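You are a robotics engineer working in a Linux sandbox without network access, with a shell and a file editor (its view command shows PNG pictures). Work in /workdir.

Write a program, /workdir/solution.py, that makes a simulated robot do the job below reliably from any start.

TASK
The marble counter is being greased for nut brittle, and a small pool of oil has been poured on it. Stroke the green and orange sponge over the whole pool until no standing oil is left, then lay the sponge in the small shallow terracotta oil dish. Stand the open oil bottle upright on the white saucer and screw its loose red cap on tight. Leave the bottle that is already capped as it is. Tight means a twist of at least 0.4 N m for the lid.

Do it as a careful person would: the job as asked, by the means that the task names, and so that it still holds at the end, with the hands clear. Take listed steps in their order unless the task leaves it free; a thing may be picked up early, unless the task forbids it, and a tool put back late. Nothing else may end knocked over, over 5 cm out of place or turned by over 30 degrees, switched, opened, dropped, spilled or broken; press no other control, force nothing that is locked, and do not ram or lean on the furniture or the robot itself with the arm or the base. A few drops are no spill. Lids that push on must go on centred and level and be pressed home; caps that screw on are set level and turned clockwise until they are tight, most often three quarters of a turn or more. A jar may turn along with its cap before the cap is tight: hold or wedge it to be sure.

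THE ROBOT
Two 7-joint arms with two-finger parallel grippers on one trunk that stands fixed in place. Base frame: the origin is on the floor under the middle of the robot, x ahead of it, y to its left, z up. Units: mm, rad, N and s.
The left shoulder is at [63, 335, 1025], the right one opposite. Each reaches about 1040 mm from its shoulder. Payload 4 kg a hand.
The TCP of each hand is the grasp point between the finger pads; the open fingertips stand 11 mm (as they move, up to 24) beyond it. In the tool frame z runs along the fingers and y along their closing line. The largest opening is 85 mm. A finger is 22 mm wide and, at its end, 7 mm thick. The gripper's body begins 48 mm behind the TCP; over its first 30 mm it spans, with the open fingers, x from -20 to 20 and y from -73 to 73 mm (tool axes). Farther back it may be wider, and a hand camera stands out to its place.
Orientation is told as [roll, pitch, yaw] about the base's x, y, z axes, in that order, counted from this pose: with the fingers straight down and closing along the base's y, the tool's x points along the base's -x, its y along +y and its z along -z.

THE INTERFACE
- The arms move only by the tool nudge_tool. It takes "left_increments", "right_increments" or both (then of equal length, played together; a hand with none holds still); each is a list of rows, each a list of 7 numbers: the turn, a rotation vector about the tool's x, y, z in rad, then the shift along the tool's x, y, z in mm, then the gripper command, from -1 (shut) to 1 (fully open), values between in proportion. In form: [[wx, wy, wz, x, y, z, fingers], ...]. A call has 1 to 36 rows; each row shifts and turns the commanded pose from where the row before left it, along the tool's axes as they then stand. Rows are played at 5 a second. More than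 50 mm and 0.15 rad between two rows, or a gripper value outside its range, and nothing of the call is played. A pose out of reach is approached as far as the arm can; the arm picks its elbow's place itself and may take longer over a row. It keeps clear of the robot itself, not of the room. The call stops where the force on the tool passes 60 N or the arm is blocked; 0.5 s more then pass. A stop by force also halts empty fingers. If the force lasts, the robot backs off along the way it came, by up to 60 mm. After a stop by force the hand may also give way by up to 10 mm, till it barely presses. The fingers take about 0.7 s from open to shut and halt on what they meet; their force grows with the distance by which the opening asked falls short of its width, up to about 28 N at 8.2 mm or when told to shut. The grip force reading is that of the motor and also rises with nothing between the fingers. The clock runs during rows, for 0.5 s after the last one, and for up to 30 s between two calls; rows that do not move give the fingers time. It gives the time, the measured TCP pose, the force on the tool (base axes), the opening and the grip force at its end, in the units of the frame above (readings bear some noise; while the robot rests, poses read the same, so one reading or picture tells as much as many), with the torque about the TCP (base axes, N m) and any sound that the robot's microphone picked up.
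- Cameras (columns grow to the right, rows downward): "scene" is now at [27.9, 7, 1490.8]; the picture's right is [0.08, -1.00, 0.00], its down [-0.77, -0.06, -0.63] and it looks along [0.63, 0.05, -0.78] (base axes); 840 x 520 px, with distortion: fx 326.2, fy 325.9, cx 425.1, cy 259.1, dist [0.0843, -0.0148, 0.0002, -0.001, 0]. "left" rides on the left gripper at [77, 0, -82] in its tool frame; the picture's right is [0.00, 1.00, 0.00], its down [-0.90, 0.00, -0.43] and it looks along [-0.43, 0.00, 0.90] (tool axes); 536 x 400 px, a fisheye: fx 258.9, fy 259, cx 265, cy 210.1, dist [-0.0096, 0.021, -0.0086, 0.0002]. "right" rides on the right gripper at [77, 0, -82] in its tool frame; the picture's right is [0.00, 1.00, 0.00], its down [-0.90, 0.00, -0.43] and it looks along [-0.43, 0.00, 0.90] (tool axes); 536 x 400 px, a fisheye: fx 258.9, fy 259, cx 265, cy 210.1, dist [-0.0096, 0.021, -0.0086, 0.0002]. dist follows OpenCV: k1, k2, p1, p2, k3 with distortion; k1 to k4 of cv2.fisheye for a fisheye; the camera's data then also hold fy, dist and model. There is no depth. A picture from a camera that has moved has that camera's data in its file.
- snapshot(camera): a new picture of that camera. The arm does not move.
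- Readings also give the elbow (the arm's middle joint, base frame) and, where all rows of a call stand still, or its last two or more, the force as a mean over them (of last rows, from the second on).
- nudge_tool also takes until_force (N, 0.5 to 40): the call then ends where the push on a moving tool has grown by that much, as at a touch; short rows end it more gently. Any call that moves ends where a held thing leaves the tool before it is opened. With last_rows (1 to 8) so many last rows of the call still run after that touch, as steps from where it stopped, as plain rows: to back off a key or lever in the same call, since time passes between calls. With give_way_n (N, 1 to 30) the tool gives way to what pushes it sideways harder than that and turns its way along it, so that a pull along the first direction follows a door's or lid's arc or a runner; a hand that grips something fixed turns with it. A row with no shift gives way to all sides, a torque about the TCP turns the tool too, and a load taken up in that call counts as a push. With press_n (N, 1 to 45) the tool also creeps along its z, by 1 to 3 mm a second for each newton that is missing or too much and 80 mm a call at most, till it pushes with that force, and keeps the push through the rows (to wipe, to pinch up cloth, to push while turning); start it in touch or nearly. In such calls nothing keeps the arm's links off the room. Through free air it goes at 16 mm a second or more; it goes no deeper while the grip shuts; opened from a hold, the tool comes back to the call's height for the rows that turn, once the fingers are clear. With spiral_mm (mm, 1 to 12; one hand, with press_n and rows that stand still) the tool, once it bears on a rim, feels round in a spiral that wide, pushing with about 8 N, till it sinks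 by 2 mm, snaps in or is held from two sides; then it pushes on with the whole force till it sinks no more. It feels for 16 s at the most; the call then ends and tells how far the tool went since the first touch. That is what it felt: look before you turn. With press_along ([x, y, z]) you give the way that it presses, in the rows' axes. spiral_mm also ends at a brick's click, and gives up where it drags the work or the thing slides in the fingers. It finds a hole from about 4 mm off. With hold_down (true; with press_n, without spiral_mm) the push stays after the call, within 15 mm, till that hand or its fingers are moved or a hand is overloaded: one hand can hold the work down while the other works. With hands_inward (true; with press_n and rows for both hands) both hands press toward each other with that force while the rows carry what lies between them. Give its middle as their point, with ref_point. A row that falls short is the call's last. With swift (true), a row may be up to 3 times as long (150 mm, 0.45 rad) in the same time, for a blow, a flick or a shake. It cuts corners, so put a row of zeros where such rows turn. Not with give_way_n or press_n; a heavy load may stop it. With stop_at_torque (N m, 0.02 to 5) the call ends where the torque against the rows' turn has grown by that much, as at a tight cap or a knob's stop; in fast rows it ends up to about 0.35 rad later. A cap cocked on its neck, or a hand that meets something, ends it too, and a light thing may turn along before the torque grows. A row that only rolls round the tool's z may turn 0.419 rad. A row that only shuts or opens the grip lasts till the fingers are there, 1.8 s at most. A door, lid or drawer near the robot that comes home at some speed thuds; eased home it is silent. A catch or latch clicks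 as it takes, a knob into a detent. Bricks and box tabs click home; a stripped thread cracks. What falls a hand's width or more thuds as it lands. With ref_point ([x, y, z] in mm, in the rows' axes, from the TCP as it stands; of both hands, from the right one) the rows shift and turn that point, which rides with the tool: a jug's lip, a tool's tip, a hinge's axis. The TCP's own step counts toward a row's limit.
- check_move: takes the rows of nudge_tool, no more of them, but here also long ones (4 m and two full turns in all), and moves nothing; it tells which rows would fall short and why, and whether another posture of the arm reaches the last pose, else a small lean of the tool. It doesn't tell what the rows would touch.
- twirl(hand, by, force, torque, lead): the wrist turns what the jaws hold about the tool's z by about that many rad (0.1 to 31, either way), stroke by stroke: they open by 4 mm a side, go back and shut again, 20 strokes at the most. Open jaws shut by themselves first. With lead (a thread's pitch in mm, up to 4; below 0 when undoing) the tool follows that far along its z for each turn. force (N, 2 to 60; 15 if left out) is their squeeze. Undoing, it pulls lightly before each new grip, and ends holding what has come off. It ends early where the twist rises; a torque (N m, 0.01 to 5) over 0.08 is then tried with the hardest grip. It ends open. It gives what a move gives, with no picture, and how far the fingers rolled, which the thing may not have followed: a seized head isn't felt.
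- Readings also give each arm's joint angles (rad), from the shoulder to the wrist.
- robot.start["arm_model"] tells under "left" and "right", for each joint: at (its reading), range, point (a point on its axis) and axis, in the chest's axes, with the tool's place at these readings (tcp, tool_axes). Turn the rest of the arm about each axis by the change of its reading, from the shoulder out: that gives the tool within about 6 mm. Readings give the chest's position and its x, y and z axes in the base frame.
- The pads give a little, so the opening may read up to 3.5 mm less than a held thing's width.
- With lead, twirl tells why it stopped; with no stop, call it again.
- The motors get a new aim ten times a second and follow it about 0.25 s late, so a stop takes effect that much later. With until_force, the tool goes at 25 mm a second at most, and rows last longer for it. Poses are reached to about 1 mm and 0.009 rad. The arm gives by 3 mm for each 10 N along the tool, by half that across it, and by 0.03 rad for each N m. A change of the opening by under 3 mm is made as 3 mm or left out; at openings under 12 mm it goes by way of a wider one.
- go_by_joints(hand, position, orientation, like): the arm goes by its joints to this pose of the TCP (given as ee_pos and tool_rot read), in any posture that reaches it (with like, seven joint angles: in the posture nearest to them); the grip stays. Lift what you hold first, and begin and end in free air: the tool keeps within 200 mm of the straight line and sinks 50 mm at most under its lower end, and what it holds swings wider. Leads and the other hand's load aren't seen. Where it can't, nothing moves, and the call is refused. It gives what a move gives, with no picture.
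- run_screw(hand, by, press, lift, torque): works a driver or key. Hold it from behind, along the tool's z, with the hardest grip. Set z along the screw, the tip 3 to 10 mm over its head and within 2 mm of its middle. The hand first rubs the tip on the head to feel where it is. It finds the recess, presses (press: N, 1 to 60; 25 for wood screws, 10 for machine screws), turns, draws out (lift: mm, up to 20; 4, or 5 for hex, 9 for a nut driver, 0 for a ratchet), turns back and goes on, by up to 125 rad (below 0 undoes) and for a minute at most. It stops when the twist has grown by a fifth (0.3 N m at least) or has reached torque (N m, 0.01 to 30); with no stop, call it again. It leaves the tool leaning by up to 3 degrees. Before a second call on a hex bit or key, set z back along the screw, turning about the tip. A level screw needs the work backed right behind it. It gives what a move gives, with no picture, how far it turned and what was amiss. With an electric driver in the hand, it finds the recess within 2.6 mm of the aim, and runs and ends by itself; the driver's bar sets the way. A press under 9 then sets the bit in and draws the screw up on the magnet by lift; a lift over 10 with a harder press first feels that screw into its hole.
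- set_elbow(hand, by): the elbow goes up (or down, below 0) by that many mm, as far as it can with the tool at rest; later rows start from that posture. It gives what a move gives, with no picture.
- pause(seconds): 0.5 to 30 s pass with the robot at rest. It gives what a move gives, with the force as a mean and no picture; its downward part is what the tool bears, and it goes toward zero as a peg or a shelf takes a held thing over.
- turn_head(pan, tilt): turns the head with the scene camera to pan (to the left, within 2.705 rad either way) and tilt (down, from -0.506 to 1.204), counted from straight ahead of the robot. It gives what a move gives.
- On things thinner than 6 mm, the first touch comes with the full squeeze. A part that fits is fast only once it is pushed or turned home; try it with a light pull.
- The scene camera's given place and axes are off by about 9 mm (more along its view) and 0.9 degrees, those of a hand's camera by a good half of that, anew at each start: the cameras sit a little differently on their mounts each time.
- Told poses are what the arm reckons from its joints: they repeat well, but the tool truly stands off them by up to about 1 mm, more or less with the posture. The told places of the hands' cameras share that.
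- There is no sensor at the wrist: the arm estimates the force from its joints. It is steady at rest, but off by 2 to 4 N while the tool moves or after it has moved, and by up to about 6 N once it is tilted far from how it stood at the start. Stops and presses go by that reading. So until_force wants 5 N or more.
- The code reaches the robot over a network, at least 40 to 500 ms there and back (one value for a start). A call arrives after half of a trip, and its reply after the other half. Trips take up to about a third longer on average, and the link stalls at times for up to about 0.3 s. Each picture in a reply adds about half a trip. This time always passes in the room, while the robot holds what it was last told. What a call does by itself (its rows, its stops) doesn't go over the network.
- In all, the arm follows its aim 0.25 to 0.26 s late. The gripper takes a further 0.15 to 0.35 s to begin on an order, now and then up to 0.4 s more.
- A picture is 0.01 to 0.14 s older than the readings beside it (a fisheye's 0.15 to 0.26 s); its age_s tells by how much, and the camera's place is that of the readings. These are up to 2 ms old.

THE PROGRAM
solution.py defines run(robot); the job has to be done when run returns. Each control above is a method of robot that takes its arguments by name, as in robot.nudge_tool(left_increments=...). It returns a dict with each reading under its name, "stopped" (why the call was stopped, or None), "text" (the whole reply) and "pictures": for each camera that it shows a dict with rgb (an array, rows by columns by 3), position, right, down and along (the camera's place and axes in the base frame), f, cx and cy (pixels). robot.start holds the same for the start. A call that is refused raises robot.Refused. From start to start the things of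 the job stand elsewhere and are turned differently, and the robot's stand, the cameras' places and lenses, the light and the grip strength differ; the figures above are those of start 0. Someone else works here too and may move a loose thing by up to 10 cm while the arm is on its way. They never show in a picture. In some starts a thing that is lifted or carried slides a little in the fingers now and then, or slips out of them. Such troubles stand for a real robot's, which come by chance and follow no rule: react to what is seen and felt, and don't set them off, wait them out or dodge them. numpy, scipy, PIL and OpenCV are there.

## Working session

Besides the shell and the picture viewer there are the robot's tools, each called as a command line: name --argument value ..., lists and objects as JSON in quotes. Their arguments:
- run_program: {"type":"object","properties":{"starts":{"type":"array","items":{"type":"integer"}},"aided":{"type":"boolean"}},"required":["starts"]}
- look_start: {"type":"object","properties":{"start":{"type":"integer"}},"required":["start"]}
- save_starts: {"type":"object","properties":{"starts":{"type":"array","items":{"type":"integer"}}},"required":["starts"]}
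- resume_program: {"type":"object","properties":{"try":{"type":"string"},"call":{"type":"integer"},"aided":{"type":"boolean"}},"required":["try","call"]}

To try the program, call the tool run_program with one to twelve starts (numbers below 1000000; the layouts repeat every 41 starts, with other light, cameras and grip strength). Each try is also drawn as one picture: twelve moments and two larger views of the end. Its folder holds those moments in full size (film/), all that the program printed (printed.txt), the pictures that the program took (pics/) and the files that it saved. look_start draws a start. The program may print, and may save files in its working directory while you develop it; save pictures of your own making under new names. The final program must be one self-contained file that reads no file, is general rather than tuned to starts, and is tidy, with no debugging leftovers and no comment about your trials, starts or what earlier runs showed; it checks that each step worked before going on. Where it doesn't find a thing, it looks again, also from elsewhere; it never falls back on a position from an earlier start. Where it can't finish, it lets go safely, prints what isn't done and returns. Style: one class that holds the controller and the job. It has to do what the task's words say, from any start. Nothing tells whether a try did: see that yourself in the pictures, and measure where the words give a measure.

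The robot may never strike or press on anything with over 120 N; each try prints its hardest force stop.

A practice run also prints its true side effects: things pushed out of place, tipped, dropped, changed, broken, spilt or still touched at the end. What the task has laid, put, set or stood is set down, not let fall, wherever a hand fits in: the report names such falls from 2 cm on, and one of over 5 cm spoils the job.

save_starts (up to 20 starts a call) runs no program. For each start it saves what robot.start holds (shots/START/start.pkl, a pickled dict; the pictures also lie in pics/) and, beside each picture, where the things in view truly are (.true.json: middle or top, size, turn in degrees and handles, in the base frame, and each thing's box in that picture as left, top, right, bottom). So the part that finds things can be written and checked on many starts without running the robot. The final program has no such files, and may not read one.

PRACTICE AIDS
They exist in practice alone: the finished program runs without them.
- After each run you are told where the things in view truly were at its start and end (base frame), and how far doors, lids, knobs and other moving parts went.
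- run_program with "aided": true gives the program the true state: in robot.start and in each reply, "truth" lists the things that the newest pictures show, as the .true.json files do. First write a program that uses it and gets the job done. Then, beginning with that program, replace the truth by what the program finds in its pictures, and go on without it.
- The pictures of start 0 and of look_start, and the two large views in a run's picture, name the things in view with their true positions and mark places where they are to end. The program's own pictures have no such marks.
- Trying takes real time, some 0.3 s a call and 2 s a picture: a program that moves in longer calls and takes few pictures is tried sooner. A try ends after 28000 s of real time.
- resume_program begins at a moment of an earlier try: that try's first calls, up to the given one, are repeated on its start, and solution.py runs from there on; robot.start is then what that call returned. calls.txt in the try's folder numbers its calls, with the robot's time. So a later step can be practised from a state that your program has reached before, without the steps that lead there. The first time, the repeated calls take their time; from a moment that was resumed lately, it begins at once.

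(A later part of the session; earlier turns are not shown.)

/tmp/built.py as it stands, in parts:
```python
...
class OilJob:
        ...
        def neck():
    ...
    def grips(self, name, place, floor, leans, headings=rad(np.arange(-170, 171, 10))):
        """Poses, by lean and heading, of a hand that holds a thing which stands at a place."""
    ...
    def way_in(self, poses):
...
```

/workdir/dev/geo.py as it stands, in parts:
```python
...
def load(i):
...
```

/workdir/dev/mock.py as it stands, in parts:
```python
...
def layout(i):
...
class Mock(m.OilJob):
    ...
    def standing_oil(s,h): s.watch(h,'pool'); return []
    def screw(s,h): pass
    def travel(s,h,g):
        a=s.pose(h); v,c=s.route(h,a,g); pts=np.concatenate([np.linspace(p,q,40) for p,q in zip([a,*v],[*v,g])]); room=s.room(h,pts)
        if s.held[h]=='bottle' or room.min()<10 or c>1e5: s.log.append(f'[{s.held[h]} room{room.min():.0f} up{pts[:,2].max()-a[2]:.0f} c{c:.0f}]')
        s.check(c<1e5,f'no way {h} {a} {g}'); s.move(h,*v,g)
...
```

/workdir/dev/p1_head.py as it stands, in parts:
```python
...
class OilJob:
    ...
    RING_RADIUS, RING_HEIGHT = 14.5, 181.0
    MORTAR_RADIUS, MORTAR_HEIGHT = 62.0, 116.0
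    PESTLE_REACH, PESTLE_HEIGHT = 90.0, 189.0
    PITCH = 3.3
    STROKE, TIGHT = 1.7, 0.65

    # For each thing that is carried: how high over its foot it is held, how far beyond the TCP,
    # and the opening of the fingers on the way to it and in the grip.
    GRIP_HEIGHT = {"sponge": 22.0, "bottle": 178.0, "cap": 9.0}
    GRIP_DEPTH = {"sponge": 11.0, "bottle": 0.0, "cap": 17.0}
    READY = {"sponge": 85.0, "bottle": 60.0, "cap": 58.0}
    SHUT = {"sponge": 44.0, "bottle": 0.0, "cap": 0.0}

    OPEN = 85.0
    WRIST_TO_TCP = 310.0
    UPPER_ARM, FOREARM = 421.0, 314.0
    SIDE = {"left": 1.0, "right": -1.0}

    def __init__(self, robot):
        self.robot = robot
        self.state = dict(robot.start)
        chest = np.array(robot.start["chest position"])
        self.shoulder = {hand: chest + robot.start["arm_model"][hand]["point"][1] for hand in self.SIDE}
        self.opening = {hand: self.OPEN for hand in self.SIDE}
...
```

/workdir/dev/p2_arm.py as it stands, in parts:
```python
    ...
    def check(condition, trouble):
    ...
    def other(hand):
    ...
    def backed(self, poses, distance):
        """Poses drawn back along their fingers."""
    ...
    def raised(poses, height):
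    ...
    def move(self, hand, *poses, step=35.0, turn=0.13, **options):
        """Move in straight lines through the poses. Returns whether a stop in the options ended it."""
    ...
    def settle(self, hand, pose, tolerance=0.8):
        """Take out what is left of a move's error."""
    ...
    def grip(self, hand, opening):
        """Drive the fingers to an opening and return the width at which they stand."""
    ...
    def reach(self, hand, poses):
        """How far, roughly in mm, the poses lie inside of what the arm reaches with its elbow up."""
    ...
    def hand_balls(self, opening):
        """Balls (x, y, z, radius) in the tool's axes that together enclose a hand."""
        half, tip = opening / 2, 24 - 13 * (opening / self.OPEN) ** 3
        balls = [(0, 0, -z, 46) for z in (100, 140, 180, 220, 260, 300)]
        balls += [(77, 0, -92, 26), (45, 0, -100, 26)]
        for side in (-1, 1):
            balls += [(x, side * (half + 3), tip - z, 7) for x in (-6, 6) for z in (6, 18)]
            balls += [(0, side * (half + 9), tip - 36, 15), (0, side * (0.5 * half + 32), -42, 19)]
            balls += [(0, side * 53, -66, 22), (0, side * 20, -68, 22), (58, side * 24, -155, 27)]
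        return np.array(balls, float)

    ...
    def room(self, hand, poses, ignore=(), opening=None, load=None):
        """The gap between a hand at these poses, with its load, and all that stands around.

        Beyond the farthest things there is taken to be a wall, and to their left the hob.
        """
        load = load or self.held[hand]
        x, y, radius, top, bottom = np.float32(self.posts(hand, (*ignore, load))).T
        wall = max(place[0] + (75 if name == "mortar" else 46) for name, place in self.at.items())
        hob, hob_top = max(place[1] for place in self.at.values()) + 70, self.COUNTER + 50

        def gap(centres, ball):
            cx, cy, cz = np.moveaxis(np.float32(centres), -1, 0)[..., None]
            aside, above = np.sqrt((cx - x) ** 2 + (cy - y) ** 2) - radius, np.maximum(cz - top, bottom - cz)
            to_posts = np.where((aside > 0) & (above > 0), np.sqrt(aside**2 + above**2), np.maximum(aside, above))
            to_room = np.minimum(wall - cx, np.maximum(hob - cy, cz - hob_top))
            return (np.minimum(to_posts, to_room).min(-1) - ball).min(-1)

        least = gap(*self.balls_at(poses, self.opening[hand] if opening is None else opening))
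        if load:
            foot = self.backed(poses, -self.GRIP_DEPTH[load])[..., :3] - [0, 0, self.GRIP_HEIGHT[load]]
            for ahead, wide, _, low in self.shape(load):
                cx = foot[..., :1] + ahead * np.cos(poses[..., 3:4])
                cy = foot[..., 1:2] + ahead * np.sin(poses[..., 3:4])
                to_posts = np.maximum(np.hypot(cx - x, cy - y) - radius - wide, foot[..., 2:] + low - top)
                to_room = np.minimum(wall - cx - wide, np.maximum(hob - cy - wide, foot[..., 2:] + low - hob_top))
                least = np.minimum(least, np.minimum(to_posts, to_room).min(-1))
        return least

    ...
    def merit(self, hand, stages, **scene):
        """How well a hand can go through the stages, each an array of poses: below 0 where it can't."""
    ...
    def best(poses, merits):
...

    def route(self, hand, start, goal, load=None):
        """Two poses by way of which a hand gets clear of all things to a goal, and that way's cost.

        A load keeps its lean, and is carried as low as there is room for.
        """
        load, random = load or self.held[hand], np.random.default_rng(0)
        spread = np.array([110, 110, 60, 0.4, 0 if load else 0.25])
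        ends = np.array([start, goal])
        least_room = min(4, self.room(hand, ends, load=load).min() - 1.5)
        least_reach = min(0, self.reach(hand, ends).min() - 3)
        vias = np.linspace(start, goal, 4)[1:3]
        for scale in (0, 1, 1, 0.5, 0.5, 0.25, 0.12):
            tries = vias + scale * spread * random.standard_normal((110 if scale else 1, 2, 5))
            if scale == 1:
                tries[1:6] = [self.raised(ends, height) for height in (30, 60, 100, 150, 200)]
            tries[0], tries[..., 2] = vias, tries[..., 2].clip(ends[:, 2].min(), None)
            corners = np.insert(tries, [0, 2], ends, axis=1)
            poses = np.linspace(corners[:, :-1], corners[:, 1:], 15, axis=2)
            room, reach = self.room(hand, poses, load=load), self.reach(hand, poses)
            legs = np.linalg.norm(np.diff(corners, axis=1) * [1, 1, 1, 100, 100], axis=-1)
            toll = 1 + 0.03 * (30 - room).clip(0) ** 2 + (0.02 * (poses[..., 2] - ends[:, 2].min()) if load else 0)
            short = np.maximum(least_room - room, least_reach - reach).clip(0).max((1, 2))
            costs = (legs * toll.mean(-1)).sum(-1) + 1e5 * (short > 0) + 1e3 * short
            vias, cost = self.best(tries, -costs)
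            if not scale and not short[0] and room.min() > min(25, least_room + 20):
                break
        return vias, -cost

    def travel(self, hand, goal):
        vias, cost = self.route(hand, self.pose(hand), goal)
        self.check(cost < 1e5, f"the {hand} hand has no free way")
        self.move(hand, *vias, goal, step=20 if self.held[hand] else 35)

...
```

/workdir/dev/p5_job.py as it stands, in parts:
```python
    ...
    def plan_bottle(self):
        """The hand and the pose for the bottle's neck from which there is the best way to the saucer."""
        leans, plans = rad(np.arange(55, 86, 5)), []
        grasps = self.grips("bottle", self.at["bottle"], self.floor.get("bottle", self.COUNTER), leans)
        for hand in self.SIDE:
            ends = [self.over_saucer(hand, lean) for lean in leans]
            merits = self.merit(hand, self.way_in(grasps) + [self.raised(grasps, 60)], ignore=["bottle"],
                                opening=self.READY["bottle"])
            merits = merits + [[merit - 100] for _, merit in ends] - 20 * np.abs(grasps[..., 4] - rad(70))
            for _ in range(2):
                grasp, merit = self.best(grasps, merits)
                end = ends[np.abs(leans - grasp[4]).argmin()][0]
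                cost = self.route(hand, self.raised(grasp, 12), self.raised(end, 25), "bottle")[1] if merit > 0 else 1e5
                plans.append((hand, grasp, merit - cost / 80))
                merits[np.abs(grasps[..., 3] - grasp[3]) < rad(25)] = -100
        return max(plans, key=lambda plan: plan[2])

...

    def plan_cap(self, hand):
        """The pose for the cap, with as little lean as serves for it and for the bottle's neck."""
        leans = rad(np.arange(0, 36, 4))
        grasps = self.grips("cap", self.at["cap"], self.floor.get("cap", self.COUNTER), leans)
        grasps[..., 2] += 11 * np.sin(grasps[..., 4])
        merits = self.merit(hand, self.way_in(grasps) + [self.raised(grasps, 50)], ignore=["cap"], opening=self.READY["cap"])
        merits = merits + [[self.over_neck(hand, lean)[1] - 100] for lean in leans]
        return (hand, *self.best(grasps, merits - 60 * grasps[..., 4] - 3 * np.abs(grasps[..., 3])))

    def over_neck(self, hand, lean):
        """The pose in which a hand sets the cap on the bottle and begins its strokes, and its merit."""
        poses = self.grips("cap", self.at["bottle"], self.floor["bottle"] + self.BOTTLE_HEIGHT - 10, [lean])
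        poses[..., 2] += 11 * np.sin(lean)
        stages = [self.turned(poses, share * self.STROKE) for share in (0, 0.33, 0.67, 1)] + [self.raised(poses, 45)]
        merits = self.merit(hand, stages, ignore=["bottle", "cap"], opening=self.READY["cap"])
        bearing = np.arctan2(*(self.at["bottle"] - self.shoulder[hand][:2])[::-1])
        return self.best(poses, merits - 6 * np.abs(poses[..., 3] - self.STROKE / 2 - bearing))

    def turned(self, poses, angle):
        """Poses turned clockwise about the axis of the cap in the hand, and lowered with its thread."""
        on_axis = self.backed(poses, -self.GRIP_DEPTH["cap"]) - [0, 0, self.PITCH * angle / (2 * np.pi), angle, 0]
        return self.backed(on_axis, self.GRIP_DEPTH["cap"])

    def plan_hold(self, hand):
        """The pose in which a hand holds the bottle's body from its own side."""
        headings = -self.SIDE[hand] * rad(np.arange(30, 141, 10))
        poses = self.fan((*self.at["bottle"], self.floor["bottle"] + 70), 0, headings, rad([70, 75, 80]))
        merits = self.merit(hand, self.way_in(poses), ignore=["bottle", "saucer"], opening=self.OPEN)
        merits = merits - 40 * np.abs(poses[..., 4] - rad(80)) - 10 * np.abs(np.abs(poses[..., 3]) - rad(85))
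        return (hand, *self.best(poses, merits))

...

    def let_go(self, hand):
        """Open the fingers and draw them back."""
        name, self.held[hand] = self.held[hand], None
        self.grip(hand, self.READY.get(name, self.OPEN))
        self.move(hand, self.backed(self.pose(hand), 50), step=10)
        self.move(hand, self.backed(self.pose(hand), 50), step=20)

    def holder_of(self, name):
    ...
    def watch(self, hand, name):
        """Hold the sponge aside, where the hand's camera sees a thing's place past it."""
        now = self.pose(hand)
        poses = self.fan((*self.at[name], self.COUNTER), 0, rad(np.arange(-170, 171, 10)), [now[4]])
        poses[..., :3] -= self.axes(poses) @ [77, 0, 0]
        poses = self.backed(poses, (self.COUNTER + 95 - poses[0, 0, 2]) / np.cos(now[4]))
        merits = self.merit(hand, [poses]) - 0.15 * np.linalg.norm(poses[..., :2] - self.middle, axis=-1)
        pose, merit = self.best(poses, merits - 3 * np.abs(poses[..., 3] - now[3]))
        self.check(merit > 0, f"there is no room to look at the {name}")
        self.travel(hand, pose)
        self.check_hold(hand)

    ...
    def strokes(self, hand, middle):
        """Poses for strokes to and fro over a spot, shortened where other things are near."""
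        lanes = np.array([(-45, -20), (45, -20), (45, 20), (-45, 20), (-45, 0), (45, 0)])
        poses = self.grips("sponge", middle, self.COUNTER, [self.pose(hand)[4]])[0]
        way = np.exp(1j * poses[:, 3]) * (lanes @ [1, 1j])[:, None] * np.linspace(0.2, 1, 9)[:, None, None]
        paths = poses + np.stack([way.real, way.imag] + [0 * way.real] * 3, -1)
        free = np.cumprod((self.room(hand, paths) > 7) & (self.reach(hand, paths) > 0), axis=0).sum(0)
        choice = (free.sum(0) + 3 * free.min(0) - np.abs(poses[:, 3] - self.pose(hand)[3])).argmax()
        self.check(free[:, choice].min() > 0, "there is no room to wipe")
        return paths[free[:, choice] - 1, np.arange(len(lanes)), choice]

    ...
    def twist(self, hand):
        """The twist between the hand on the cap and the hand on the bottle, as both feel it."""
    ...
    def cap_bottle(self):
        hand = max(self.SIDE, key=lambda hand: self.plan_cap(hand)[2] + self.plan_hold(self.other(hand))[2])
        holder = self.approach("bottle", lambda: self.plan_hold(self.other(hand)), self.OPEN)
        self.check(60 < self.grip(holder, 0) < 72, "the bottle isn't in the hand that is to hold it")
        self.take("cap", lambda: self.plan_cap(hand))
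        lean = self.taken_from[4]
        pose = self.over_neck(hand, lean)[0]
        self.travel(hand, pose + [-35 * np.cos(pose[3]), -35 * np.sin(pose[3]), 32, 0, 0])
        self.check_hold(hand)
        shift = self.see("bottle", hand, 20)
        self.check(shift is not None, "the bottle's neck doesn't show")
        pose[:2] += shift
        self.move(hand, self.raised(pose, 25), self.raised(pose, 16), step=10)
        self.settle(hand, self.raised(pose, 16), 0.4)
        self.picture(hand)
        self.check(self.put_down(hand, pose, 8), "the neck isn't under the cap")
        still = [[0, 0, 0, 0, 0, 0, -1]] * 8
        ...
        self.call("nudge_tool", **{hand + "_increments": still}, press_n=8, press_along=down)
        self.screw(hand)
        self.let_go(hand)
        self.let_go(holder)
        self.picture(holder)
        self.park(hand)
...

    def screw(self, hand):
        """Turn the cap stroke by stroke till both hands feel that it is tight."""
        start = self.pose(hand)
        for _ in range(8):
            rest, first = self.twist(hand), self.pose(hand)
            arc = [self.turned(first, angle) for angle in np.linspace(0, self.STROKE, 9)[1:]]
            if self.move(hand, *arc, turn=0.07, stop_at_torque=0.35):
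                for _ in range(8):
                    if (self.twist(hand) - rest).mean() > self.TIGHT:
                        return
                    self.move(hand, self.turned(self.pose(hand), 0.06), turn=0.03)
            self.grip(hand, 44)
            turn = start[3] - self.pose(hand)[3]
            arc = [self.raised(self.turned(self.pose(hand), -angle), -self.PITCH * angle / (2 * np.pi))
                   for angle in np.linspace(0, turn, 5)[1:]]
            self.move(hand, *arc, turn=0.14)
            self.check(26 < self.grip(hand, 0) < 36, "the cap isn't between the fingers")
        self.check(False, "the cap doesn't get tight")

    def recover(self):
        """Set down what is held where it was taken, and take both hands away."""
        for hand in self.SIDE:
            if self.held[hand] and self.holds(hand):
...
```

```bash
cd /workdir/dev; python3 - <<'E'
s=open('p2_arm.py').read()
s=s.replace("        load = load or self.held[hand]\n        x, y","        x, y")
open('p2_arm.py','w').write(s)
s=open('p5_job.py').read()
s=s.replace("merits = self.merit(hand, [poses]) - 0.15","merits = self.merit(hand, [poses], load=\"sponge\") - 0.15").replace("(self.room(hand, paths) > 7)","(self.room(hand, paths, load=\"sponge\") > 7)")
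open('p5_job.py','w').write(s)
s=open('mock.py').read()
s=s.replace("room=s.room(h,pts)","room=s.room(h,pts,load=s.held[h])")
open('mock.py','w').write(s)
E
export OMP_NUM_THREADS=1 OPENBLAS_NUM_THREADS=1; time python3 mock.py 0
```

```text
0 b[753.  29.] 3s sponge:l -101/15 m209 bottle:l -30/70 m182 [bottle room13 up42 c662] bottle:l -90/75 m137 cap:r 0/20 m141 !reach right -7 [ 435.   -79.7 1245.7    2.1    0.3] !reach right -7 [ 400.  -186.4 1243.8    1.7    0.3]
1 b[830.  12.] 3s sponge:l -100/10 m217 bottle:r 60/70 m93 [bottle room3 up85 c3759] bottle:l -120/75 m135 cap:r 0/0 m164
2 b[896. 114.] 2s sponge:l -90/5 m226 [sponge room10 up45 c776] bottle:l -40/55 m-1150 FAIL the bottle can't be reached
3 b[774. -17.] 4s sponge:r 31/10 m226 [sponge room8 up27 c404] bottle:r 10/70 m181 [bottle room13 up49 c695] bottle:l -90/75 m137 cap:r 0/16 m144
4 b[938.  53.] 3s sponge:r 74/5 m229 bottle:r 50/80 m77 [bottle room4 up63 c104259] FAIL no way right [ 938.    53.  1120.     0.9    1.4] [ 365.  -145.  1138.    -0.3    1.4]
5 b[862.  49.] 3s sponge:r 6/5 m228 bottle:l -20/55 m113 [bottle room3 up184 c106530] FAIL no way left [ 862.    49.  1120.    -0.3    1. ] [ 348. -136. 1138.    0.    1.]
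6 b[743. 110.] 4s sponge:r 19/20 m220 [sponge room10 up28 c318] bottle:r 0/70 m181 [bottle room13 up62 c688] bottle:l -90/70 m137 cap:r 20/16 m123 !reach right -66 [ 439.7  -65.7 1247.5    2.4    0.3] !reach right -66 [ 403.1 -177.2 1245.     1.9    0.3]
7 b[794. -82.] 3s sponge:r 74/30 m205 bottle:r -30/70 m180 [bottle room13 up43 c713] bottle:l -90/75 m137 cap:r 10/12 m146
8 b[805. -50.] 3s sponge:r 102/25 m216 bottle:r 30/70 m171 [bottle room11 up45 c1465] bottle:l -90/70 m137 cap:r 60/16 m97 !reach right -41 [ 415.7 -173.7 1247.5    2.4    0.3] !reach right -41 [ 387.1 -249.2 1245.     1.9    0.3]
9 b[912. 132.] 3s sponge:r 38/15 m224 bottle:l -30/70 m125 [bottle room12 up169 c3121] bottle:l -90/70 m137 cap:r 0/16 m133 !reach right -31 [ 396.7 -128.7 1247.5    2.4    0.3] !reach right -31 [ 374.5 -219.2 1245.     1.9    0.3]
10 b[739. 123.] 4s sponge:r 2/15 m202 bottle:r 0/70 m179 [bottle room13 up49 c799] bottle:l -80/70 m137 cap:r 0/16 m-79 FAIL the cap can't be reached
11 b[685. -20.] 4s sponge:l 7/0 m216 bottle:l -30/70 m181 [bottle room13 up43 c694] bottle:l -100/75 m138 cap:r 0/4 m160
12 b[929. 108.] 2s sponge:l -87/15 m223 bottle:l -30/60 m-1188 FAIL the bottle can't be reached
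13 b[960.  60.] 4s sponge:r 50/25 m219 bottle:r 30/85 m119 [bottle room12 up162 c2741] bottle:l -90/70 m137 cap:r 0/16 m130 !reach right -47 [ 422.7  -99.7 1247.5    2.4    0.3] !reach right -47 [ 391.8 -199.8 1245.     1.9    0.3]
14 b[746. -76.] 3s sponge:l -65/10 m226 bottle:l -20/70 m179 [bottle room13 up35 c844] bottle:l -100/75 m136 cap:r 10/8 m153
15 b[880.  56.] 4s sponge:r -90/5 m223 bottle:l -20/60 m116 [bottle room10 up153 c2818] bottle:l -100/70 m135 cap:r 0/16 m139 !reach right -8 [ 362.7 -165.7 1247.5    2.3    0.3] !reach right -8 [ 351.8 -243.8 1245.     1.8    0.3]
16 b[696.  -9.] 4s sponge:r -12/10 m229 bottle:r 0/70 m180 [bottle room13 up47 c766] bottle:l -100/70 m135 cap:r 0/16 m139 !reach right -9 [ 385.7 -119.7 1247.5    2.3    0.3] !reach right -9 [ 367.2 -213.1 1245.     1.8    0.3]
17 b[ 811. -111.] 3s sponge:r 47/25 m219 bottle:r 0/70 m181 [bottle room13 up54 c689] bottle:l -80/75 m137 cap:r 0/16 m146
18 b[876. 123.] 4s sponge:l 16/0 m234 bottle:l -10/55 m135 [bottle room12 up162 c2767] bottle:l -110/75 m137 cap:r 0/4 m161
19 b[934.  64.] 2s sponge:r 29/20 m223 bottle:l -30/70 m118 [bottle room12 up167 c2755] bottle:l -90/70 m137 cap:r 0/16 m132 !reach right -31 [ 389.7 -165.7 1247.5    2.4    0.3] !reach right -31 [ 369.8 -243.8 1245.     1.9    0.3]
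20 b[743.  29.] 3s sponge:l -109/10 m206 bottle:l 0/70 m179 [bottle room13 up44 c872] bottle:l -90/70 m137 cap:r 40/16 m130 !reach right -40 [ 407.7  -71.7 1247.5    2.4    0.3] !reach right -40 [ 381.8 -181.2 1245.     1.9    0.3]
21 b[665.  27.] 4s sponge:l -42/0 m233 bottle:l -50/70 m182 [bottle room13 up42 c619] bottle:l -110/75 m137 cap:r 10/12 m154
22 b[859.  74.] 3s sponge:r 69/15 m216 bottle:r 50/75 m104 [bottle room4 up81 c104513] FAIL no way right [ 859.    74.  1120.     0.9    1.3] [ 360.  -106.  1138.    -0.3    1.3]
23 b[ 747. -121.] 4s sponge:r -3/10 m228 bottle:r -40/70 m180 [bottle room13 up45 c721] bottle:l -110/75 m137 cap:r 0/8 m156
24 b[779. -26.] 4s sponge:r 25/20 m223 bottle:r -20/70 m180 [bottle room13 up37 c772] bottle:l -90/75 m137 cap:r 0/16 m145
25 b[711. -52.] 4s sponge:l -87/0 m229 bottle:l 0/70 m180 [bottle room13 up43 c783] bottle:l -110/75 m137 cap:r 0/4 m161
26 b[702. -58.] 4s sponge:r 69/5 m229 bottle:r -40/70 m179 [bottle room13 up48 c877] bottle:l -100/70 m135 cap:r 0/16 m140
27 b[748. -90.] 3s sponge:r 109/20 m208 bottle:r -30/70 m181 [bottle room13 up43 c658] bottle:l -90/75 m137 cap:r 0/8 m153
28 b[795. -74.] 4s sponge:l -39/15 m222 bottle:l -30/70 m181 [bottle room13 up41 c729] bottle:l -90/70 m137 cap:r 20/16 m121 !reach right -77 [ 441.7  -48.7 1247.5    2.4    0.3] !reach right -77 [ 404.5 -165.8 1245.     1.9    0.3]
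29 b[897.  60.] 3s sponge:l -1/10 m228 bottle:r 50/80 m95 [bottle room12 up237 c3747] bottle:l -100/70 m135 cap:r 0/16 m140
real	0m51.844s
user	1m26.046s
sys	0m11.123s
```

```bash
cd /workdir/dev; python3 - <<'E'
s=open('p2_arm.py').read()
s=s.replace("balls = [(0, 0, -z, 46) for z in (100, 140, 180, 220, 260, 300)]","balls = [(0, 0, -112, 40)] + [(0, 0, -z, 49) for z in (155, 190, 230, 270, 310)]")
open('p2_arm.py','w').write(s)
E
cat > /tmp/t.py <<'E'
import sys; sys.path.insert(0,'/workdir/dev')
from mock import *
rad=np.radians
for i in range(30):
    at=layout(i); d=at['bottle']-at['capped bottle']
    if d[0]<30: continue
    j=Mock(i,at); out=[]
    for gh in(178,187):
      j.GRIP_HEIGHT=dict(j.GRIP_HEIGHT,bottle=gh)
      for h in j.SIDE:
        G=j.grips('bottle',at['bottle'],930,rad(np.arange(35,91,2.5)),rad(np.arange(-100,101,2.5)))
        st=np.array(j.way_in(G)+[j.raised(G,30)]); room=j.room(h,st,ignore=['bottle'],opening=50).min(0); reach=j.reach(h,st).min(0)
        sc=np.where(reach>0,room,-99); k=np.unravel_index(sc.argmax(),sc.shape)
        out.append(f'{h[0]}{gh}: room {sc[k]:3.0f} at {np.degrees(G[k][3]):3.0f}/{np.degrees(G[k][4]):2.0f} r{reach[k]:3.0f}')
    print('%2d'%i,at['bottle'],'rel',d,' | '.join(out))
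E
export OMP_NUM_THREADS=1; python3 /tmp/t.py; python3 -c "
import sys; sys.path.insert(0,'/workdir/dev')
import geo,numpy as np
np.set_printoptions(precision=2,suppress=True)
for i in (0,2,12,20):
    s=geo.load(i); print(s['chest position'],s['left_ee_pos'],s['right_ee_pos'],s['left_tool_rot'])
print(s['arm_model']['left'])"
```

```text
 1 [830.  12.] rel [ 93. -24.] l178: room  19 at -25/42 r 13 | r178: room  22 at  68/68 r 21 | l187: room  28 at -10/42 r  2 | r187: room  22 at  68/70 r 25
 2 [896. 114.] rel [109. -22.] l178: room  18 at -30/48 r  3 | r178: room  15 at  55/82 r 21 | l187: room  23 at  -2/48 r  2 | r187: room  15 at  55/85 r 23
 4 [938.  53.] rel [151.  17.] l178: room  17 at -10/58 r  6 | r178: room   9 at  30/65 r  3 | l187: room  19 at  -7/58 r  0 | r187: room  11 at  28/65 r  1
 5 [862.  49.] rel [125.  13.] l178: room  23 at  -2/45 r  1 | r178: room  16 at  18/50 r  0 | l187: room  24 at   0/48 r  5 | r187: room  17 at  12/53 r  4
 9 [912. 132.] rel [125.  46.] l178: room  23 at   0/50 r  8 | r178: room  -6 at  40/70 r  5 | l187: room  23 at   0/50 r  4 | r187: room   1 at  40/70 r  2
12 [929. 108.] rel [142. -28.] l178: room  21 at  -2/53 r  1 | r178: room  10 at  35/90 r 48 | l187: room  23 at   0/55 r  5 | r187: room  11 at  28/70 r  6
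13 [960.  60.] rel [173. -26.] l178: room  14 at -20/60 r  2 | r178: room  13 at  22/70 r  1 | l187: room  14 at -18/63 r  9 | r187: room  13 at  22/72 r  6
15 [880.  56.] rel [143.  20.] l178: room  23 at   0/50 r  9 | r178: room  16 at  15/55 r  5 | l187: room  23 at   0/50 r  5 | r187: room  17 at  12/58 r  9
18 [876. 123.] rel [139.  37.] l178: room  24 at   0/45 r 11 | r178: room  10 at  32/60 r  7 | l187: room  24 at   0/45 r  6 | r187: room  13 at  22/60 r  2
19 [934.  64.] rel [147.  28.] l178: room  19 at  -7/58 r 11 | r178: room   8 at  32/65 r  1 | l187: room  22 at  -2/58 r  1 | r187: room  10 at  32/68 r  7
22 [859.  74.] rel [122. -12.] l178: room  23 at   2/45 r  4 | r178: room  16 at  15/53 r  1 | l187: room  24 at   0/45 r  4 | r187: room  17 at  12/55 r  6
29 [897.  60.] rel [110. -26.] l178: room  15 at -32/50 r  2 | r178: room  14 at  53/85 r 46 | l187: room  20 at -25/50 r  5 | r187: room  14 at  53/88 r 47
[-0.0, 0.0, 1024.7] [323.5, 192.0, 1239.0] [354.7, -125.1, 1266.5] [0.0, 0.0, 0.0]
[0.1, -0.0, 1024.7] [349.6, 139.5, 1239.1] [349.8, -139.1, 1239.0] [0.0, 0.0, 0.0]
[-0.2, -0.1, 1024.9] [340.6, 159.5, 1238.9] [364.1, -97.1, 1239.2] [0.0, 0.0, 0.0]
[0.1, -0.0, 1024.9] [343.7, 152.6, 1239.1] [356.6, -117.0, 1239.1] [0.0, 0.0, 0.0]
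{'at': [0.51941, 0.0918, -0.04102, 1.13935, 0.00384, 1.91044, 2.58309], 'range': [[-3.05433, 3.05433], [-2.19911, 2.19911], [-3.05433, 3.05433], [0.03491, 2.53073], [-3.05433, 3.05433], [-2.04204, 2.04204], [-3.05433, 3.05433]], 'point': [[60.0, 330.0, -128.4], [62.7, 334.7, 0.0], [82.6, 330.6, 209.5], [96.0, 315.6, 419.0], [259.2, 206.0, 488.5], [343.8, 152.9, 523.8], [343.7, 152.7, 356.3]], 'axis': [[0.0, 0.0, -1.0], [0.4964, 0.8681, 0.0], [0.0796, -0.0455, 0.9958], [0.5314, 0.8471, -0.0038], [0.7994, -0.5, 0.3332], [0.5303, 0.8478, -0.0002], [0.0, -0.0002, -1.0]], 'slides': [False, False, False, False, False, False, False], 'tcp': [343.7, 152.7, 214.3], 'tool_axes': [[-1.0, 0.0005, 0.0], [0.0005, 1.0, -0.0002], [0.0, -0.0002, -1.0]]}
```

```bash
cd /workdir/dev; python3 - <<'E'
s=open('p2_arm.py').read()
a=s.index("    def route(self"); b=s.index("    def travel(self")
s=s[:a]+'''    def route(self, hand, start, goal, load):
        """Poses by way of which a hand gets clear of all things to a goal, and the cost of that way.

        The best of some plain detours is bettered by random changes. A load keeps its lean and stays low.
        """
        ends, random = np.array([start, goal]), np.random.default_rng(0)
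        lowest = ends[:, 2].min()
        least_room = min(4, self.room(hand, ends, load=load).min() - 1.5)
        least_reach = min(0, self.reach(hand, ends).min() - 3)

        def costs(tries):
            corners = np.insert(tries, [0, 3], ends, axis=1)
            poses = np.linspace(corners[:, :-1], corners[:, 1:], 14, axis=2)
            room, reach = self.room(hand, poses, load=load), self.reach(hand, poses)
            legs = np.linalg.norm(np.diff(corners, axis=1) * [1, 1, 1, 100, 100], axis=-1)
            toll = 1 + 0.04 * (28 - room).clip(0) ** 2 + (0.02 * (poses[..., 2] - lowest) if load else 0)
            short = np.maximum(least_room - room, least_reach - reach).clip(0).max((1, 2))
            return (legs * toll.mean(-1)).sum(-1) + self.BLOCKED * (short > 0) + 1e3 * short

        vias = np.linspace(start, goal, 5)[1:4]
        cost = costs(vias[None])[0]
        if cost < 1.02 * np.linalg.norm((goal - start) * [1, 1, 1, 100, 100]) + 20:
            return vias, cost
        along = start + np.array([0, 0.05, 0.6])[:, None] * (goal - start)
        detours = [vias] + [along + np.array([[0.3 * aside * (1 - early), 0.5 + 0.5 * early], [aside, 1], [aside, 0.5 + 0.5 * early]])
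                            @ [[0, 1, 0, 0, 0], [0, 0, up, 0, 0]]
                            for up in (0, 40, 70, 100, 150, 200) for aside in range(-150, 151, 50) for early in (0, 1)]
        detours = np.array(detours)
        spread, results = np.array([90, 90, 50, 0.4, 0 if load else 0.25]), []
        for vias in detours[np.argsort(costs(detours))[:2]]:
            for scale in np.geomspace(1, 0.1, 9):
                changes = random.standard_normal((60, 3, 5)) * (random.random((60, 3, 1)) < 0.5)
                tries = np.concatenate([[vias], vias + scale * spread * changes])
                tries[..., 2] = tries[..., 2].clip(lowest, None)
                vias, gain = self.best(tries, -costs(tries))
            results.append((vias, -gain))
        return min(results, key=lambda result: result[1])

'''+s[b:]
s=s.replace("self.route(hand, self.pose(hand), goal)","self.route(hand, self.pose(hand), goal, self.held[hand])").replace("cost < 1e5","cost < self.BLOCKED")
open('p2_arm.py','w').write(s)
s=open('p1_head.py').read()
s=s.replace('"bottle": 178.0','"bottle": 182.0').replace('"bottle": 60.0','"bottle": 54.0').replace("    OPEN = 85.0\n","    OPEN = 85.0\n    BLOCKED = 1e5\n")
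open('p1_head.py','w').write(s)
s=open('p5_job.py').read()
s=s.replace('''        leans, plans = rad(np.arange(55, 86, 5)), []
        grasps = self.grips("bottle", self.at["bottle"], self.floor.get("bottle", self.COUNTER), leans)''','''        leans, plans = rad(np.arange(42, 88, 3)), []
        grasps = self.grips("bottle", self.at["bottle"], self.floor.get("bottle", self.COUNTER), leans,
                            rad(np.arange(-120, 121, 5)))''')
s=s.replace('[self.raised(grasps, 60)], ignore=["bottle"]','[self.raised(grasps, 35)], ignore=["bottle"]').replace("- 20 * np.abs(grasps[..., 4] - rad(70))","- 8 * np.abs(grasps[..., 4] - rad(66))")
s=s.replace("[1] if merit > 0 else 1e5","[1] if merit > 0 else self.BLOCKED").replace("merit - cost / 80","merit - cost / 200")
a=s.index("    def plan_cap(self"); b=s.index("    def turned(self")
s=s[:a]+'''    def plan_cap(self, hand):
        """The pose for the cap, with as little lean as serves for it and for the bottle's neck."""
        leans = rad(np.arange(0, 37, 3))
        grasps = self.grips("cap", self.at["cap"], self.floor.get("cap", self.COUNTER), leans)
        grasps[..., 2] += 11 * np.sin(grasps[..., 4])
        merits = self.merit(hand, self.way_in(grasps) + [self.raised(grasps, 50)], ignore=["cap"], opening=self.READY["cap"])
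        merits = merits + [[self.over_neck(hand, [lean], self.STROKE / 2)[1] - 100] for lean in leans]
        return (hand, *self.best(grasps, merits - 60 * grasps[..., 4] - 3 * np.abs(grasps[..., 3])))

    def over_neck(self, hand, leans, stroke):
        """The pose in which a hand has the cap on the bottle at the start of a stroke, and its merit."""
        poses = self.grips("cap", self.at["bottle"], self.floor["bottle"] + self.BOTTLE_HEIGHT - 10, leans)
        poses[..., 2] += 11 * np.sin(poses[..., 4])
        stages = [self.raised(self.turned(poses, angle), up) for angle in np.linspace(0, stroke, 4) for up in (0, 40)]
        merits = self.merit(hand, stages, ignore=["bottle", "cap"], opening=self.READY["cap"])
        bearing = np.arctan2(*(self.at["bottle"] - self.shoulder[hand][:2])[::-1])
        return self.best(poses, merits - 6 * np.abs(poses[..., 3] - stroke / 2 - bearing) - 40 * poses[..., 4])

'''+s[b:]
s=s.replace('''        lean = self.taken_from[4]
        pose = self.over_neck(hand, lean)[0]
''','''        pose = self.over_neck(hand, self.taken_from[4:], self.STROKE / 2)[0]
''')
a=s.index("    def screw(self"); b=s.index("    def recover(self")
s=s[:a]+'''    def screw(self, hand):
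        """Turn the cap stroke by stroke till both hands feel that it is tight."""
        begin, merit = self.over_neck(hand, rad(np.arange(0, 25, 3)), self.STROKE)
        self.check(merit > 0, "there is no room to turn the cap")
        depth = self.GRIP_DEPTH["cap"]
        for stroke in [self.STROKE / 2] + [self.STROKE] * 8:
            rest, first = self.twist(hand), self.pose(hand)
            arc = [self.turned(first, angle) for angle in np.linspace(0, stroke, 7)[1:]]
            if self.move(hand, *arc, turn=0.075, stop_at_torque=0.35):
                for _ in range(8):
                    if (self.twist(hand) - rest).mean() > self.TIGHT:
                        return
                    self.move(hand, self.turned(self.pose(hand), 0.06), turn=0.03)
            self.grip(hand, 46)
            now = self.backed(self.pose(hand), -depth)
            again = np.r_[self.at["bottle"], now[2], begin[3:]]
            self.move(hand, *self.backed(np.linspace(now, again, 4)[1:], depth), turn=0.14)
            self.settle(hand, self.backed(again, depth), 0.5)
            self.check(26 < self.grip(hand, 0) < 36, "the cap isn't between the fingers")
        self.check(False, "the cap doesn't get tight")

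'''+s[b:]
s=s.replace('''    def let_go(self, hand):''','''    def let_go(self, hand, distance=100):''').replace('''        self.move(hand, self.backed(self.pose(hand), 50), step=10)
        self.move(hand, self.backed(self.pose(hand), 50), step=20)
''','''        self.move(hand, self.backed(self.pose(hand), distance), step=12)
''').replace('''        self.screw(hand)
        self.let_go(hand)
''','''        self.screw(hand)
        self.let_go(hand, 40)
''')
open('p5_job.py','w').write(s)
s=open('mock.py').read()
s=s.replace("s.route(h,a,g)","s.route(h,a,g,s.held[h])").replace("    def screw(s,h): pass\n","    def screw(s,h):\n        p,mm=s.over_neck(h,np.radians(np.arange(0,25,3)),s.STROKE); s.log.append(f'screw {np.degrees(p[3]):.0f}/{np.degrees(p[4]):.0f} m{mm:.0f}'); s.P[h]=p\n")
open('mock.py','w').write(s)
E
export OMP_NUM_THREADS=1 OPENBLAS_NUM_THREADS=1; time python3 mock.py 0
```

```text
0 b[753.  29.] 8s sponge:l -101/15 m209 bottle:l -30/66 m187 [bottle room13 up46 c644] bottle:l -90/70 m137 cap:r 20/18 m134 screw 140/15 m90
1 b[830.  12.] 9s sponge:l -100/10 m217 bottle:l -30/51 m155 [bottle room13 up71 c2068] bottle:l -100/70 m134 cap:r 0/0 m165 screw 130/15 m101
2 b[896. 114.] 9s sponge:l -90/5 m226 [sponge room10 up45 c691] bottle:l -35/54 m148 [bottle room13 up113 c2421] bottle:l -90/70 m137 cap:r 10/12 m145 screw 140/15 m95
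3 b[774. -17.] 9s sponge:r 31/10 m226 [sponge room8 up27 c348] bottle:r -20/66 m186 [bottle room13 up50 c720] bottle:l -90/70 m137 cap:r 10/15 m138 screw 140/15 m94
4 b[938.  53.] 9s sponge:r 74/5 m229 bottle:l -40/81 m145 [bottle room12 up152 c2507] bottle:l -90/70 m137 cap:r 0/6 m152 screw 140/15 m95
5 b[862.  49.] 9s sponge:r 6/5 m228 bottle:l -20/57 m156 [bottle room12 up74 c2174] bottle:l -100/70 m135 cap:r 0/0 m164 screw 130/15 m100
6 b[743. 110.] 8s sponge:r 19/20 m220 [sponge room10 up28 c282] bottle:r -5/66 m187 [bottle room13 up51 c662] bottle:l -90/70 m137 cap:r 20/18 m134 screw 140/15 m91
7 b[794. -82.] 7s sponge:r 74/30 m205 bottle:r 0/66 m186 [bottle room13 up50 c673] bottle:l -90/70 m137 cap:r 10/12 m141 screw 140/15 m91
8 b[805. -50.] 7s sponge:r 102/25 m216 bottle:r 15/66 m182 [bottle room11 up58 c1459] bottle:l -90/70 m137 cap:r 70/12 m107 screw 140/15 m92
9 b[912. 132.] 7s sponge:r 38/15 m224 bottle:l -5/57 m159 [bottle room12 up70 c2083] bottle:l -90/70 m137 cap:r 10/9 m149 screw 140/15 m96
10 b[739. 123.] 9s sponge:r 2/15 m202 bottle:r -5/66 m187 [bottle room13 up50 c675] bottle:l -80/70 m137 cap:r 10/15 m132 screw 150/0 m-109
11 b[685. -20.] 9s sponge:l 7/0 m216 bottle:l -5/66 m187 [bottle room13 up43 c651] bottle:l -110/75 m137 cap:r 0/3 m170 screw 120/0 m120
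12 b[929. 108.] 9s sponge:l -87/15 m223 bottle:l 0/54 m151 [bottle room12 up74 c2188] bottle:l -100/70 m135 cap:r 10/12 m146 screw 130/15 m101
13 b[960.  60.] 8s sponge:r 50/25 m219 bottle:r 30/87 m147 [bottle room12 up158 c2409] bottle:l -90/70 m137 cap:r 10/9 m149 screw 140/15 m93
14 b[746. -76.] 9s sponge:l -65/10 m226 bottle:l -30/66 m186 [bottle room13 up33 c805] bottle:l -100/70 m135 cap:r 10/9 m150 screw 130/15 m101
15 b[880.  56.] 9s sponge:r -90/5 m223 bottle:l -15/60 m156 [bottle room12 up86 c2257] bottle:l -100/70 m135 cap:r 0/0 m164 screw 130/15 m100
16 b[696.  -9.] 8s sponge:r -12/10 m229 bottle:r -30/63 m186 [bottle room13 up40 c715] bottle:l -100/70 m135 cap:r 10/9 m150 screw 130/15 m100
17 b[ 811. -111.] 9s sponge:r 47/25 m219 bottle:r 0/66 m187 [bottle room13 up38 c679] bottle:l -80/70 m137 cap:r 10/15 m132 screw 150/0 m-109
18 b[876. 123.] 9s sponge:l 16/0 m234 bottle:l 0/54 m168 [bottle room12 up80 c2032] bottle:l -100/70 m135 cap:r 0/3 m161 screw 130/15 m101
19 b[934.  64.] 9s sponge:r 29/20 m223 bottle:l -15/63 m155 [bottle room12 up76 c2103] bottle:l -90/70 m137 cap:r 0/6 m152 screw 140/15 m95
20 b[743.  29.] 9s sponge:l -109/10 m206 bottle:l -30/66 m186 [bottle room13 up36 c780] bottle:l -90/70 m137 cap:r 40/12 m143 screw 140/15 m95
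21 b[665.  27.] 9s sponge:l -42/0 m233 bottle:r 25/66 m187 [bottle room13 up54 c570] bottle:l -100/70 m135 cap:r 10/12 m146 screw 130/15 m101
22 b[859.  74.] 10s sponge:r 69/15 m216 bottle:r 45/69 m149 [bottle room11 up99 c2332] bottle:l -110/75 m137 cap:r 0/3 m169 screw 120/0 m119
23 b[ 747. -121.] 8s sponge:r -3/10 m228 bottle:r -40/66 m185 [bottle room13 up33 c798] bottle:l -90/70 m137 cap:r 0/6 m152 screw 140/15 m95
24 b[779. -26.] 9s sponge:r 25/20 m223 bottle:r 5/66 m186 [bottle room13 up46 c702] bottle:l -90/70 m137 cap:r 10/15 m138 screw 140/15 m91
25 b[711. -52.] 9s sponge:l -87/0 m229 bottle:l -5/66 m186 [bottle room13 up40 c739] bottle:l -110/75 m137 cap:r 0/3 m170 screw 120/0 m120
26 b[702. -58.] 9s sponge:r 69/5 m229 bottle:r -35/63 m186 [bottle room13 up40 c784] bottle:l -100/70 m135 cap:r 0/3 m161 screw 130/15 m101
27 b[748. -90.] 7s sponge:r 109/20 m208 bottle:r -5/63 m185 [bottle room13 up43 c743] bottle:l -90/70 m137 cap:r 0/6 m151 screw 140/15 m91
28 b[795. -74.] 9s sponge:l -39/15 m222 bottle:l -30/66 m186 [bottle room13 up34 c769] bottle:l -90/70 m137 cap:r 20/18 m134 screw 140/15 m90
29 b[897.  60.] 8s sponge:l -1/10 m228 bottle:r 50/81 m147 [bottle room12 up102 c2503] bottle:l -100/70 m135 cap:r 10/9 m150 screw 130/15 m101
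real	2m8.061s
user	3m34.997s
sys	0m32.606s
```

```bash
cd /workdir/dev; python3 - <<'E'
s=open('p5_job.py').read()
s=s.replace('self.floor["bottle"] + 70), 0, headings, rad([70, 75, 80]))','self.floor["bottle"] + 66), 0, headings, rad([80]))')
s=s.replace('''        merits = merits - 40 * np.abs(poses[..., 4] - rad(80)) - 10 * np.abs(np.abs(poses[..., 3]) - rad(85))
        return (hand, *self.best(poses, merits))''','''        return (hand, *self.best(poses, merits - 15 * np.abs(np.abs(poses[..., 3]) - rad(85))))''')
open('p5_job.py','w').write(s)
E
cat > dbg.py <<'E'


# ---- dev logging only
np.set_printoptions(precision=1, suppress=True, linewidth=220)
_N = {'sponge': 'polishing pad', 'dish': 'board oil dish', 'saucer': 'saucer', 'cap': 'lid', 'bottle': 'oil bottle', 'capped bottle': 'vinegar bottle', 'mortar': 'stone mortar'}


class Dbg(OilJob):
    n = 0
    T = {}

    def log(self, *a):
        print(f"[{self.n} t{self.state['time']:.0f}]", *a)

    def call(self, name, **k):
        r = super().call(name, **k)
        self.n += 1
        for t in r.get('truth') or []:
            key = t['name']
            if key == 'lid':
                v = self.T.get('vinegar bottle')
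                if t['centre'][2] > 1100 and (v is None or np.hypot(t['centre'][0] - v['centre'][0], t['centre'][1] - v['centre'][1]) < 25): key = 'vlid'
            old = self.T.get(key)
            if old and key in _N.values() and np.linalg.norm(np.subtract(old['centre'], t['centre'])) > 4:
                self.log('   TRUTH', key, old['centre'], '->', t['centre'], 'tilt', t.get('tilt'), 'held', list(self.held.values()))
            self.T[key] = t
        if r.get('stopped'): self.log('   stopped:', r['stopped'], {h: (self.pose(h)[:3], self.state[h + '_ft_force']) for h in self.SIDE if h + '_increments' in k})
        if 'sound' in r.get('text', '') or 'heard' in r.get('text', ''): self.log('   SOUND', [l for l in r['text'].split('\n') if 'sound' in l or 'heard' in l])
        return r

    def find(self, name, views, middle, within):
        p = super().find(name, views, middle, within)
        t = self.T.get(_N.get(name))
        self.log('find', name, [v['camera'][0] for v in views] if len(views) < 3 else len(views), p, 'err', None if p is None or t is None else p[:2] - t['centre'][:2], 'score', np.round(self.dbg, 2).tolist() if self.dbg.dtype != np.float32 else [round(float(x), 2) for x in self.dbg])
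        return p

    def calibrate(self, views, *a):
        ok = super().calibrate(views, *a); self.log('calib', views[0]['camera'], ok, self.mount[views[0]['camera']]); return ok

    def align_head(self, *a):
        super().align_head(*a); self.log('head', self.mount['scene'], 'pestle', self.at.get('pestle'))

    def approach(self, name, plan, opening):
        def p():
            r = plan(); self.log('plan', name, r[0], r[1][:3], np.degrees(r[1][3:]), round(r[2])); return r
        return super().approach(name, p, opening)

    def grip(self, hand, o):
        w = super().grip(hand, o); self.log('grip', hand, o, '->', w, 'F', self.state[hand + '_grip_force'], self.pose(hand)[:3]); return w

    def sponge_ahead(self, hand):
        a = super().sponge_ahead(hand); self.log('sponge ahead', a); return a

    def standing_oil(self, hand):
        o = super().standing_oil(hand); self.log('oil cells', len(o)); return o

    def twist(self, hand):
        t = super().twist(hand); self.log('twist', np.round(t, 2).tolist(), self.pose(hand)[:3], 'hd %.2f' % self.pose(hand)[3], 'F', self.state[hand + '_ft_force'], self.state[self.other(hand) + '_ft_force']); return t

    def put_down(self, hand, pose, slack=12):
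        r = super().put_down(hand, pose, slack); self.log('put_down', self.held[hand], r, self.pose(hand)[:3] - pose[:3]); return r


def run(robot):
    import traceback
    try:
        Dbg(robot).run()
    except Exception:
        traceback.print_exc(file=__import__('sys').stdout)
    print(' ' * 3000)
E
cat > mk.sh <<'E'
cd /workdir/dev; cat p1_head.py p2_arm.py p3_cam.py p4_find.py p5_job.py $1 > ../solution.py; python3 -m py_compile ../solution.py && wc -l ../solution.py
E
export OMP_NUM_THREADS=1 OPENBLAS_NUM_THREADS=1; python3 mock.py 0 0 10 17 11; sh mk.sh dbg.py; cat tail.sh
```

```text
0 b[753.  29.] 8s sponge:l -101/15 m209 bottle:l -30/66 m187 [bottle room13 up46 c644] bottle:r 90/80 m144 cap:l -20/18 m140 screw 0/9 m123
10 b[739. 123.] 8s sponge:r 2/15 m202 bottle:r -5/66 m187 [bottle room13 up50 c675] bottle:r 90/80 m144 cap:l -30/30 m133 screw 0/24 m110
17 b[ 811. -111.] 9s sponge:r 47/25 m219 bottle:r 0/66 m187 [bottle room13 up38 c679] bottle:l -80/80 m119 cap:r 10/15 m153 screw 80/3 m127
11 b[685. -20.] 9s sponge:l 7/0 m216 bottle:l -5/66 m187 [bottle room13 up43 c651] bottle:l -110/80 m118 cap:r 0/3 m180 screw 120/0 m131
1082 ../solution.py
#!/bin/bash
d=$(ls -d /workdir/runs/*/ | sort | tail -1); echo $d; sed -e 's/ el=\[[^]]*\]//' -e 's/ stop=None//' -e "s/'corners.*top_z': [0-9.]*}//" -e "s/'size': \[[^]]*\], //" -e 's/, / /g' -e 's/ *$//' $d/printed.txt | cut -c1-${1:-260}
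```

run_program --starts '[0]' --aided true

```text
start 0: the program ran to its end; ended at 440 s after 231 calls; force stops 0; side effects: oil bottle tipped; picture: runs/013_start0/film.png
truly, at the start (base frame, mm): polishing pad middle [575.0, -4.0, 946.0]; board oil dish middle [671.0, 143.0, 941.0], turned 88.0 degrees; oil bottle middle [753.0, 29.0, 1029.0], turned -67.0 degrees; saucer middle [415.0, -45.0, 938.0], turned -90.0 degrees; hob front left knob middle [490.0, 260.0, 950.0], turned to 0.0 degrees (shut 0.0, open 160.0); curtain ring middle [332.0, 221.0, 870.0], slid to 0.0 (shut 0.0, open 160.0); curtain ring middle [332.0, 312.0, 870.0], slid to 0.0 (shut 0.0, open 241.0); hob back left knob middle [610.0, 260.0, 950.0], turned to 0.0 degrees (shut 0.0, open 160.0); curtain ring middle [332.0, 444.0, 870.0], slid to 0.0 (shut 0.0, open 321.0)
truly, at the end (base frame, mm): polishing pad middle [674.0, 147.0, 967.0]; board oil dish middle [671.0, 143.0, 941.0], turned 88.0 degrees; oil bottle middle [566.0, 508.0, 1008.0], turned -66.0 degrees; saucer middle [415.0, -45.0, 938.0], turned -90.0 degrees; hob front left knob middle [490.0, 260.0, 950.0], turned to 0.0 degrees (shut 0.0, open 160.0); curtain ring middle [332.0, 444.0, 870.0], slid to 0.0 (shut 0.0, open 321.0); curtain ring middle [332.0, 312.0, 870.0], slid to 0.0 (shut 0.0, open 241.0); curtain ring middle [332.0, 548.0, 870.0], slid to 0.0 (shut 0.0, open 401.0); curtain ring middle [332.0, 221.0, 870.0], slid to 0.0 (shut 0.0, open 160.0); hob back left knob middle [610.0, 260.0, 950.0], turned to 0.0 degrees (shut 0.0, open 160.0)
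truly, parts that move: hob front left knob turns from 0 (shut) to 160 (open) degrees: 0 at the start, 0 to 0 on the way, 0 at the end; curtain ring slides from 0 (shut) to 160 (open) mm: 0 at the start, 0 to 0 on the way, 0 at the end; curtain ring slides from 0 (shut) to 241 (open) mm: 0 at the start, 0 to 0 on the way, 0 at the end; hob back left knob turns from 0 (shut) to 160 (open) degrees: 0 at the start, 0 to 0 on the way, 0 at the end; curtain ring slides from 0 (shut) to 321 (open) mm: 0 at the start, 0 to 0 on the way, 0 at the end; curtain ring slides from 0 (shut) to 401 (open) mm: 0 at the start, 0 to 0 on the way, 0 at the end; hob back right knob turns from 0 (shut) to 160 (open) degrees: 0 at the start, 0 to 0 on the way, 0 at the end; hob front right knob turns from 0 (shut) to 160 (open) degrees: 0 at the start, 0 to 0 on the way, 0 at the end
```

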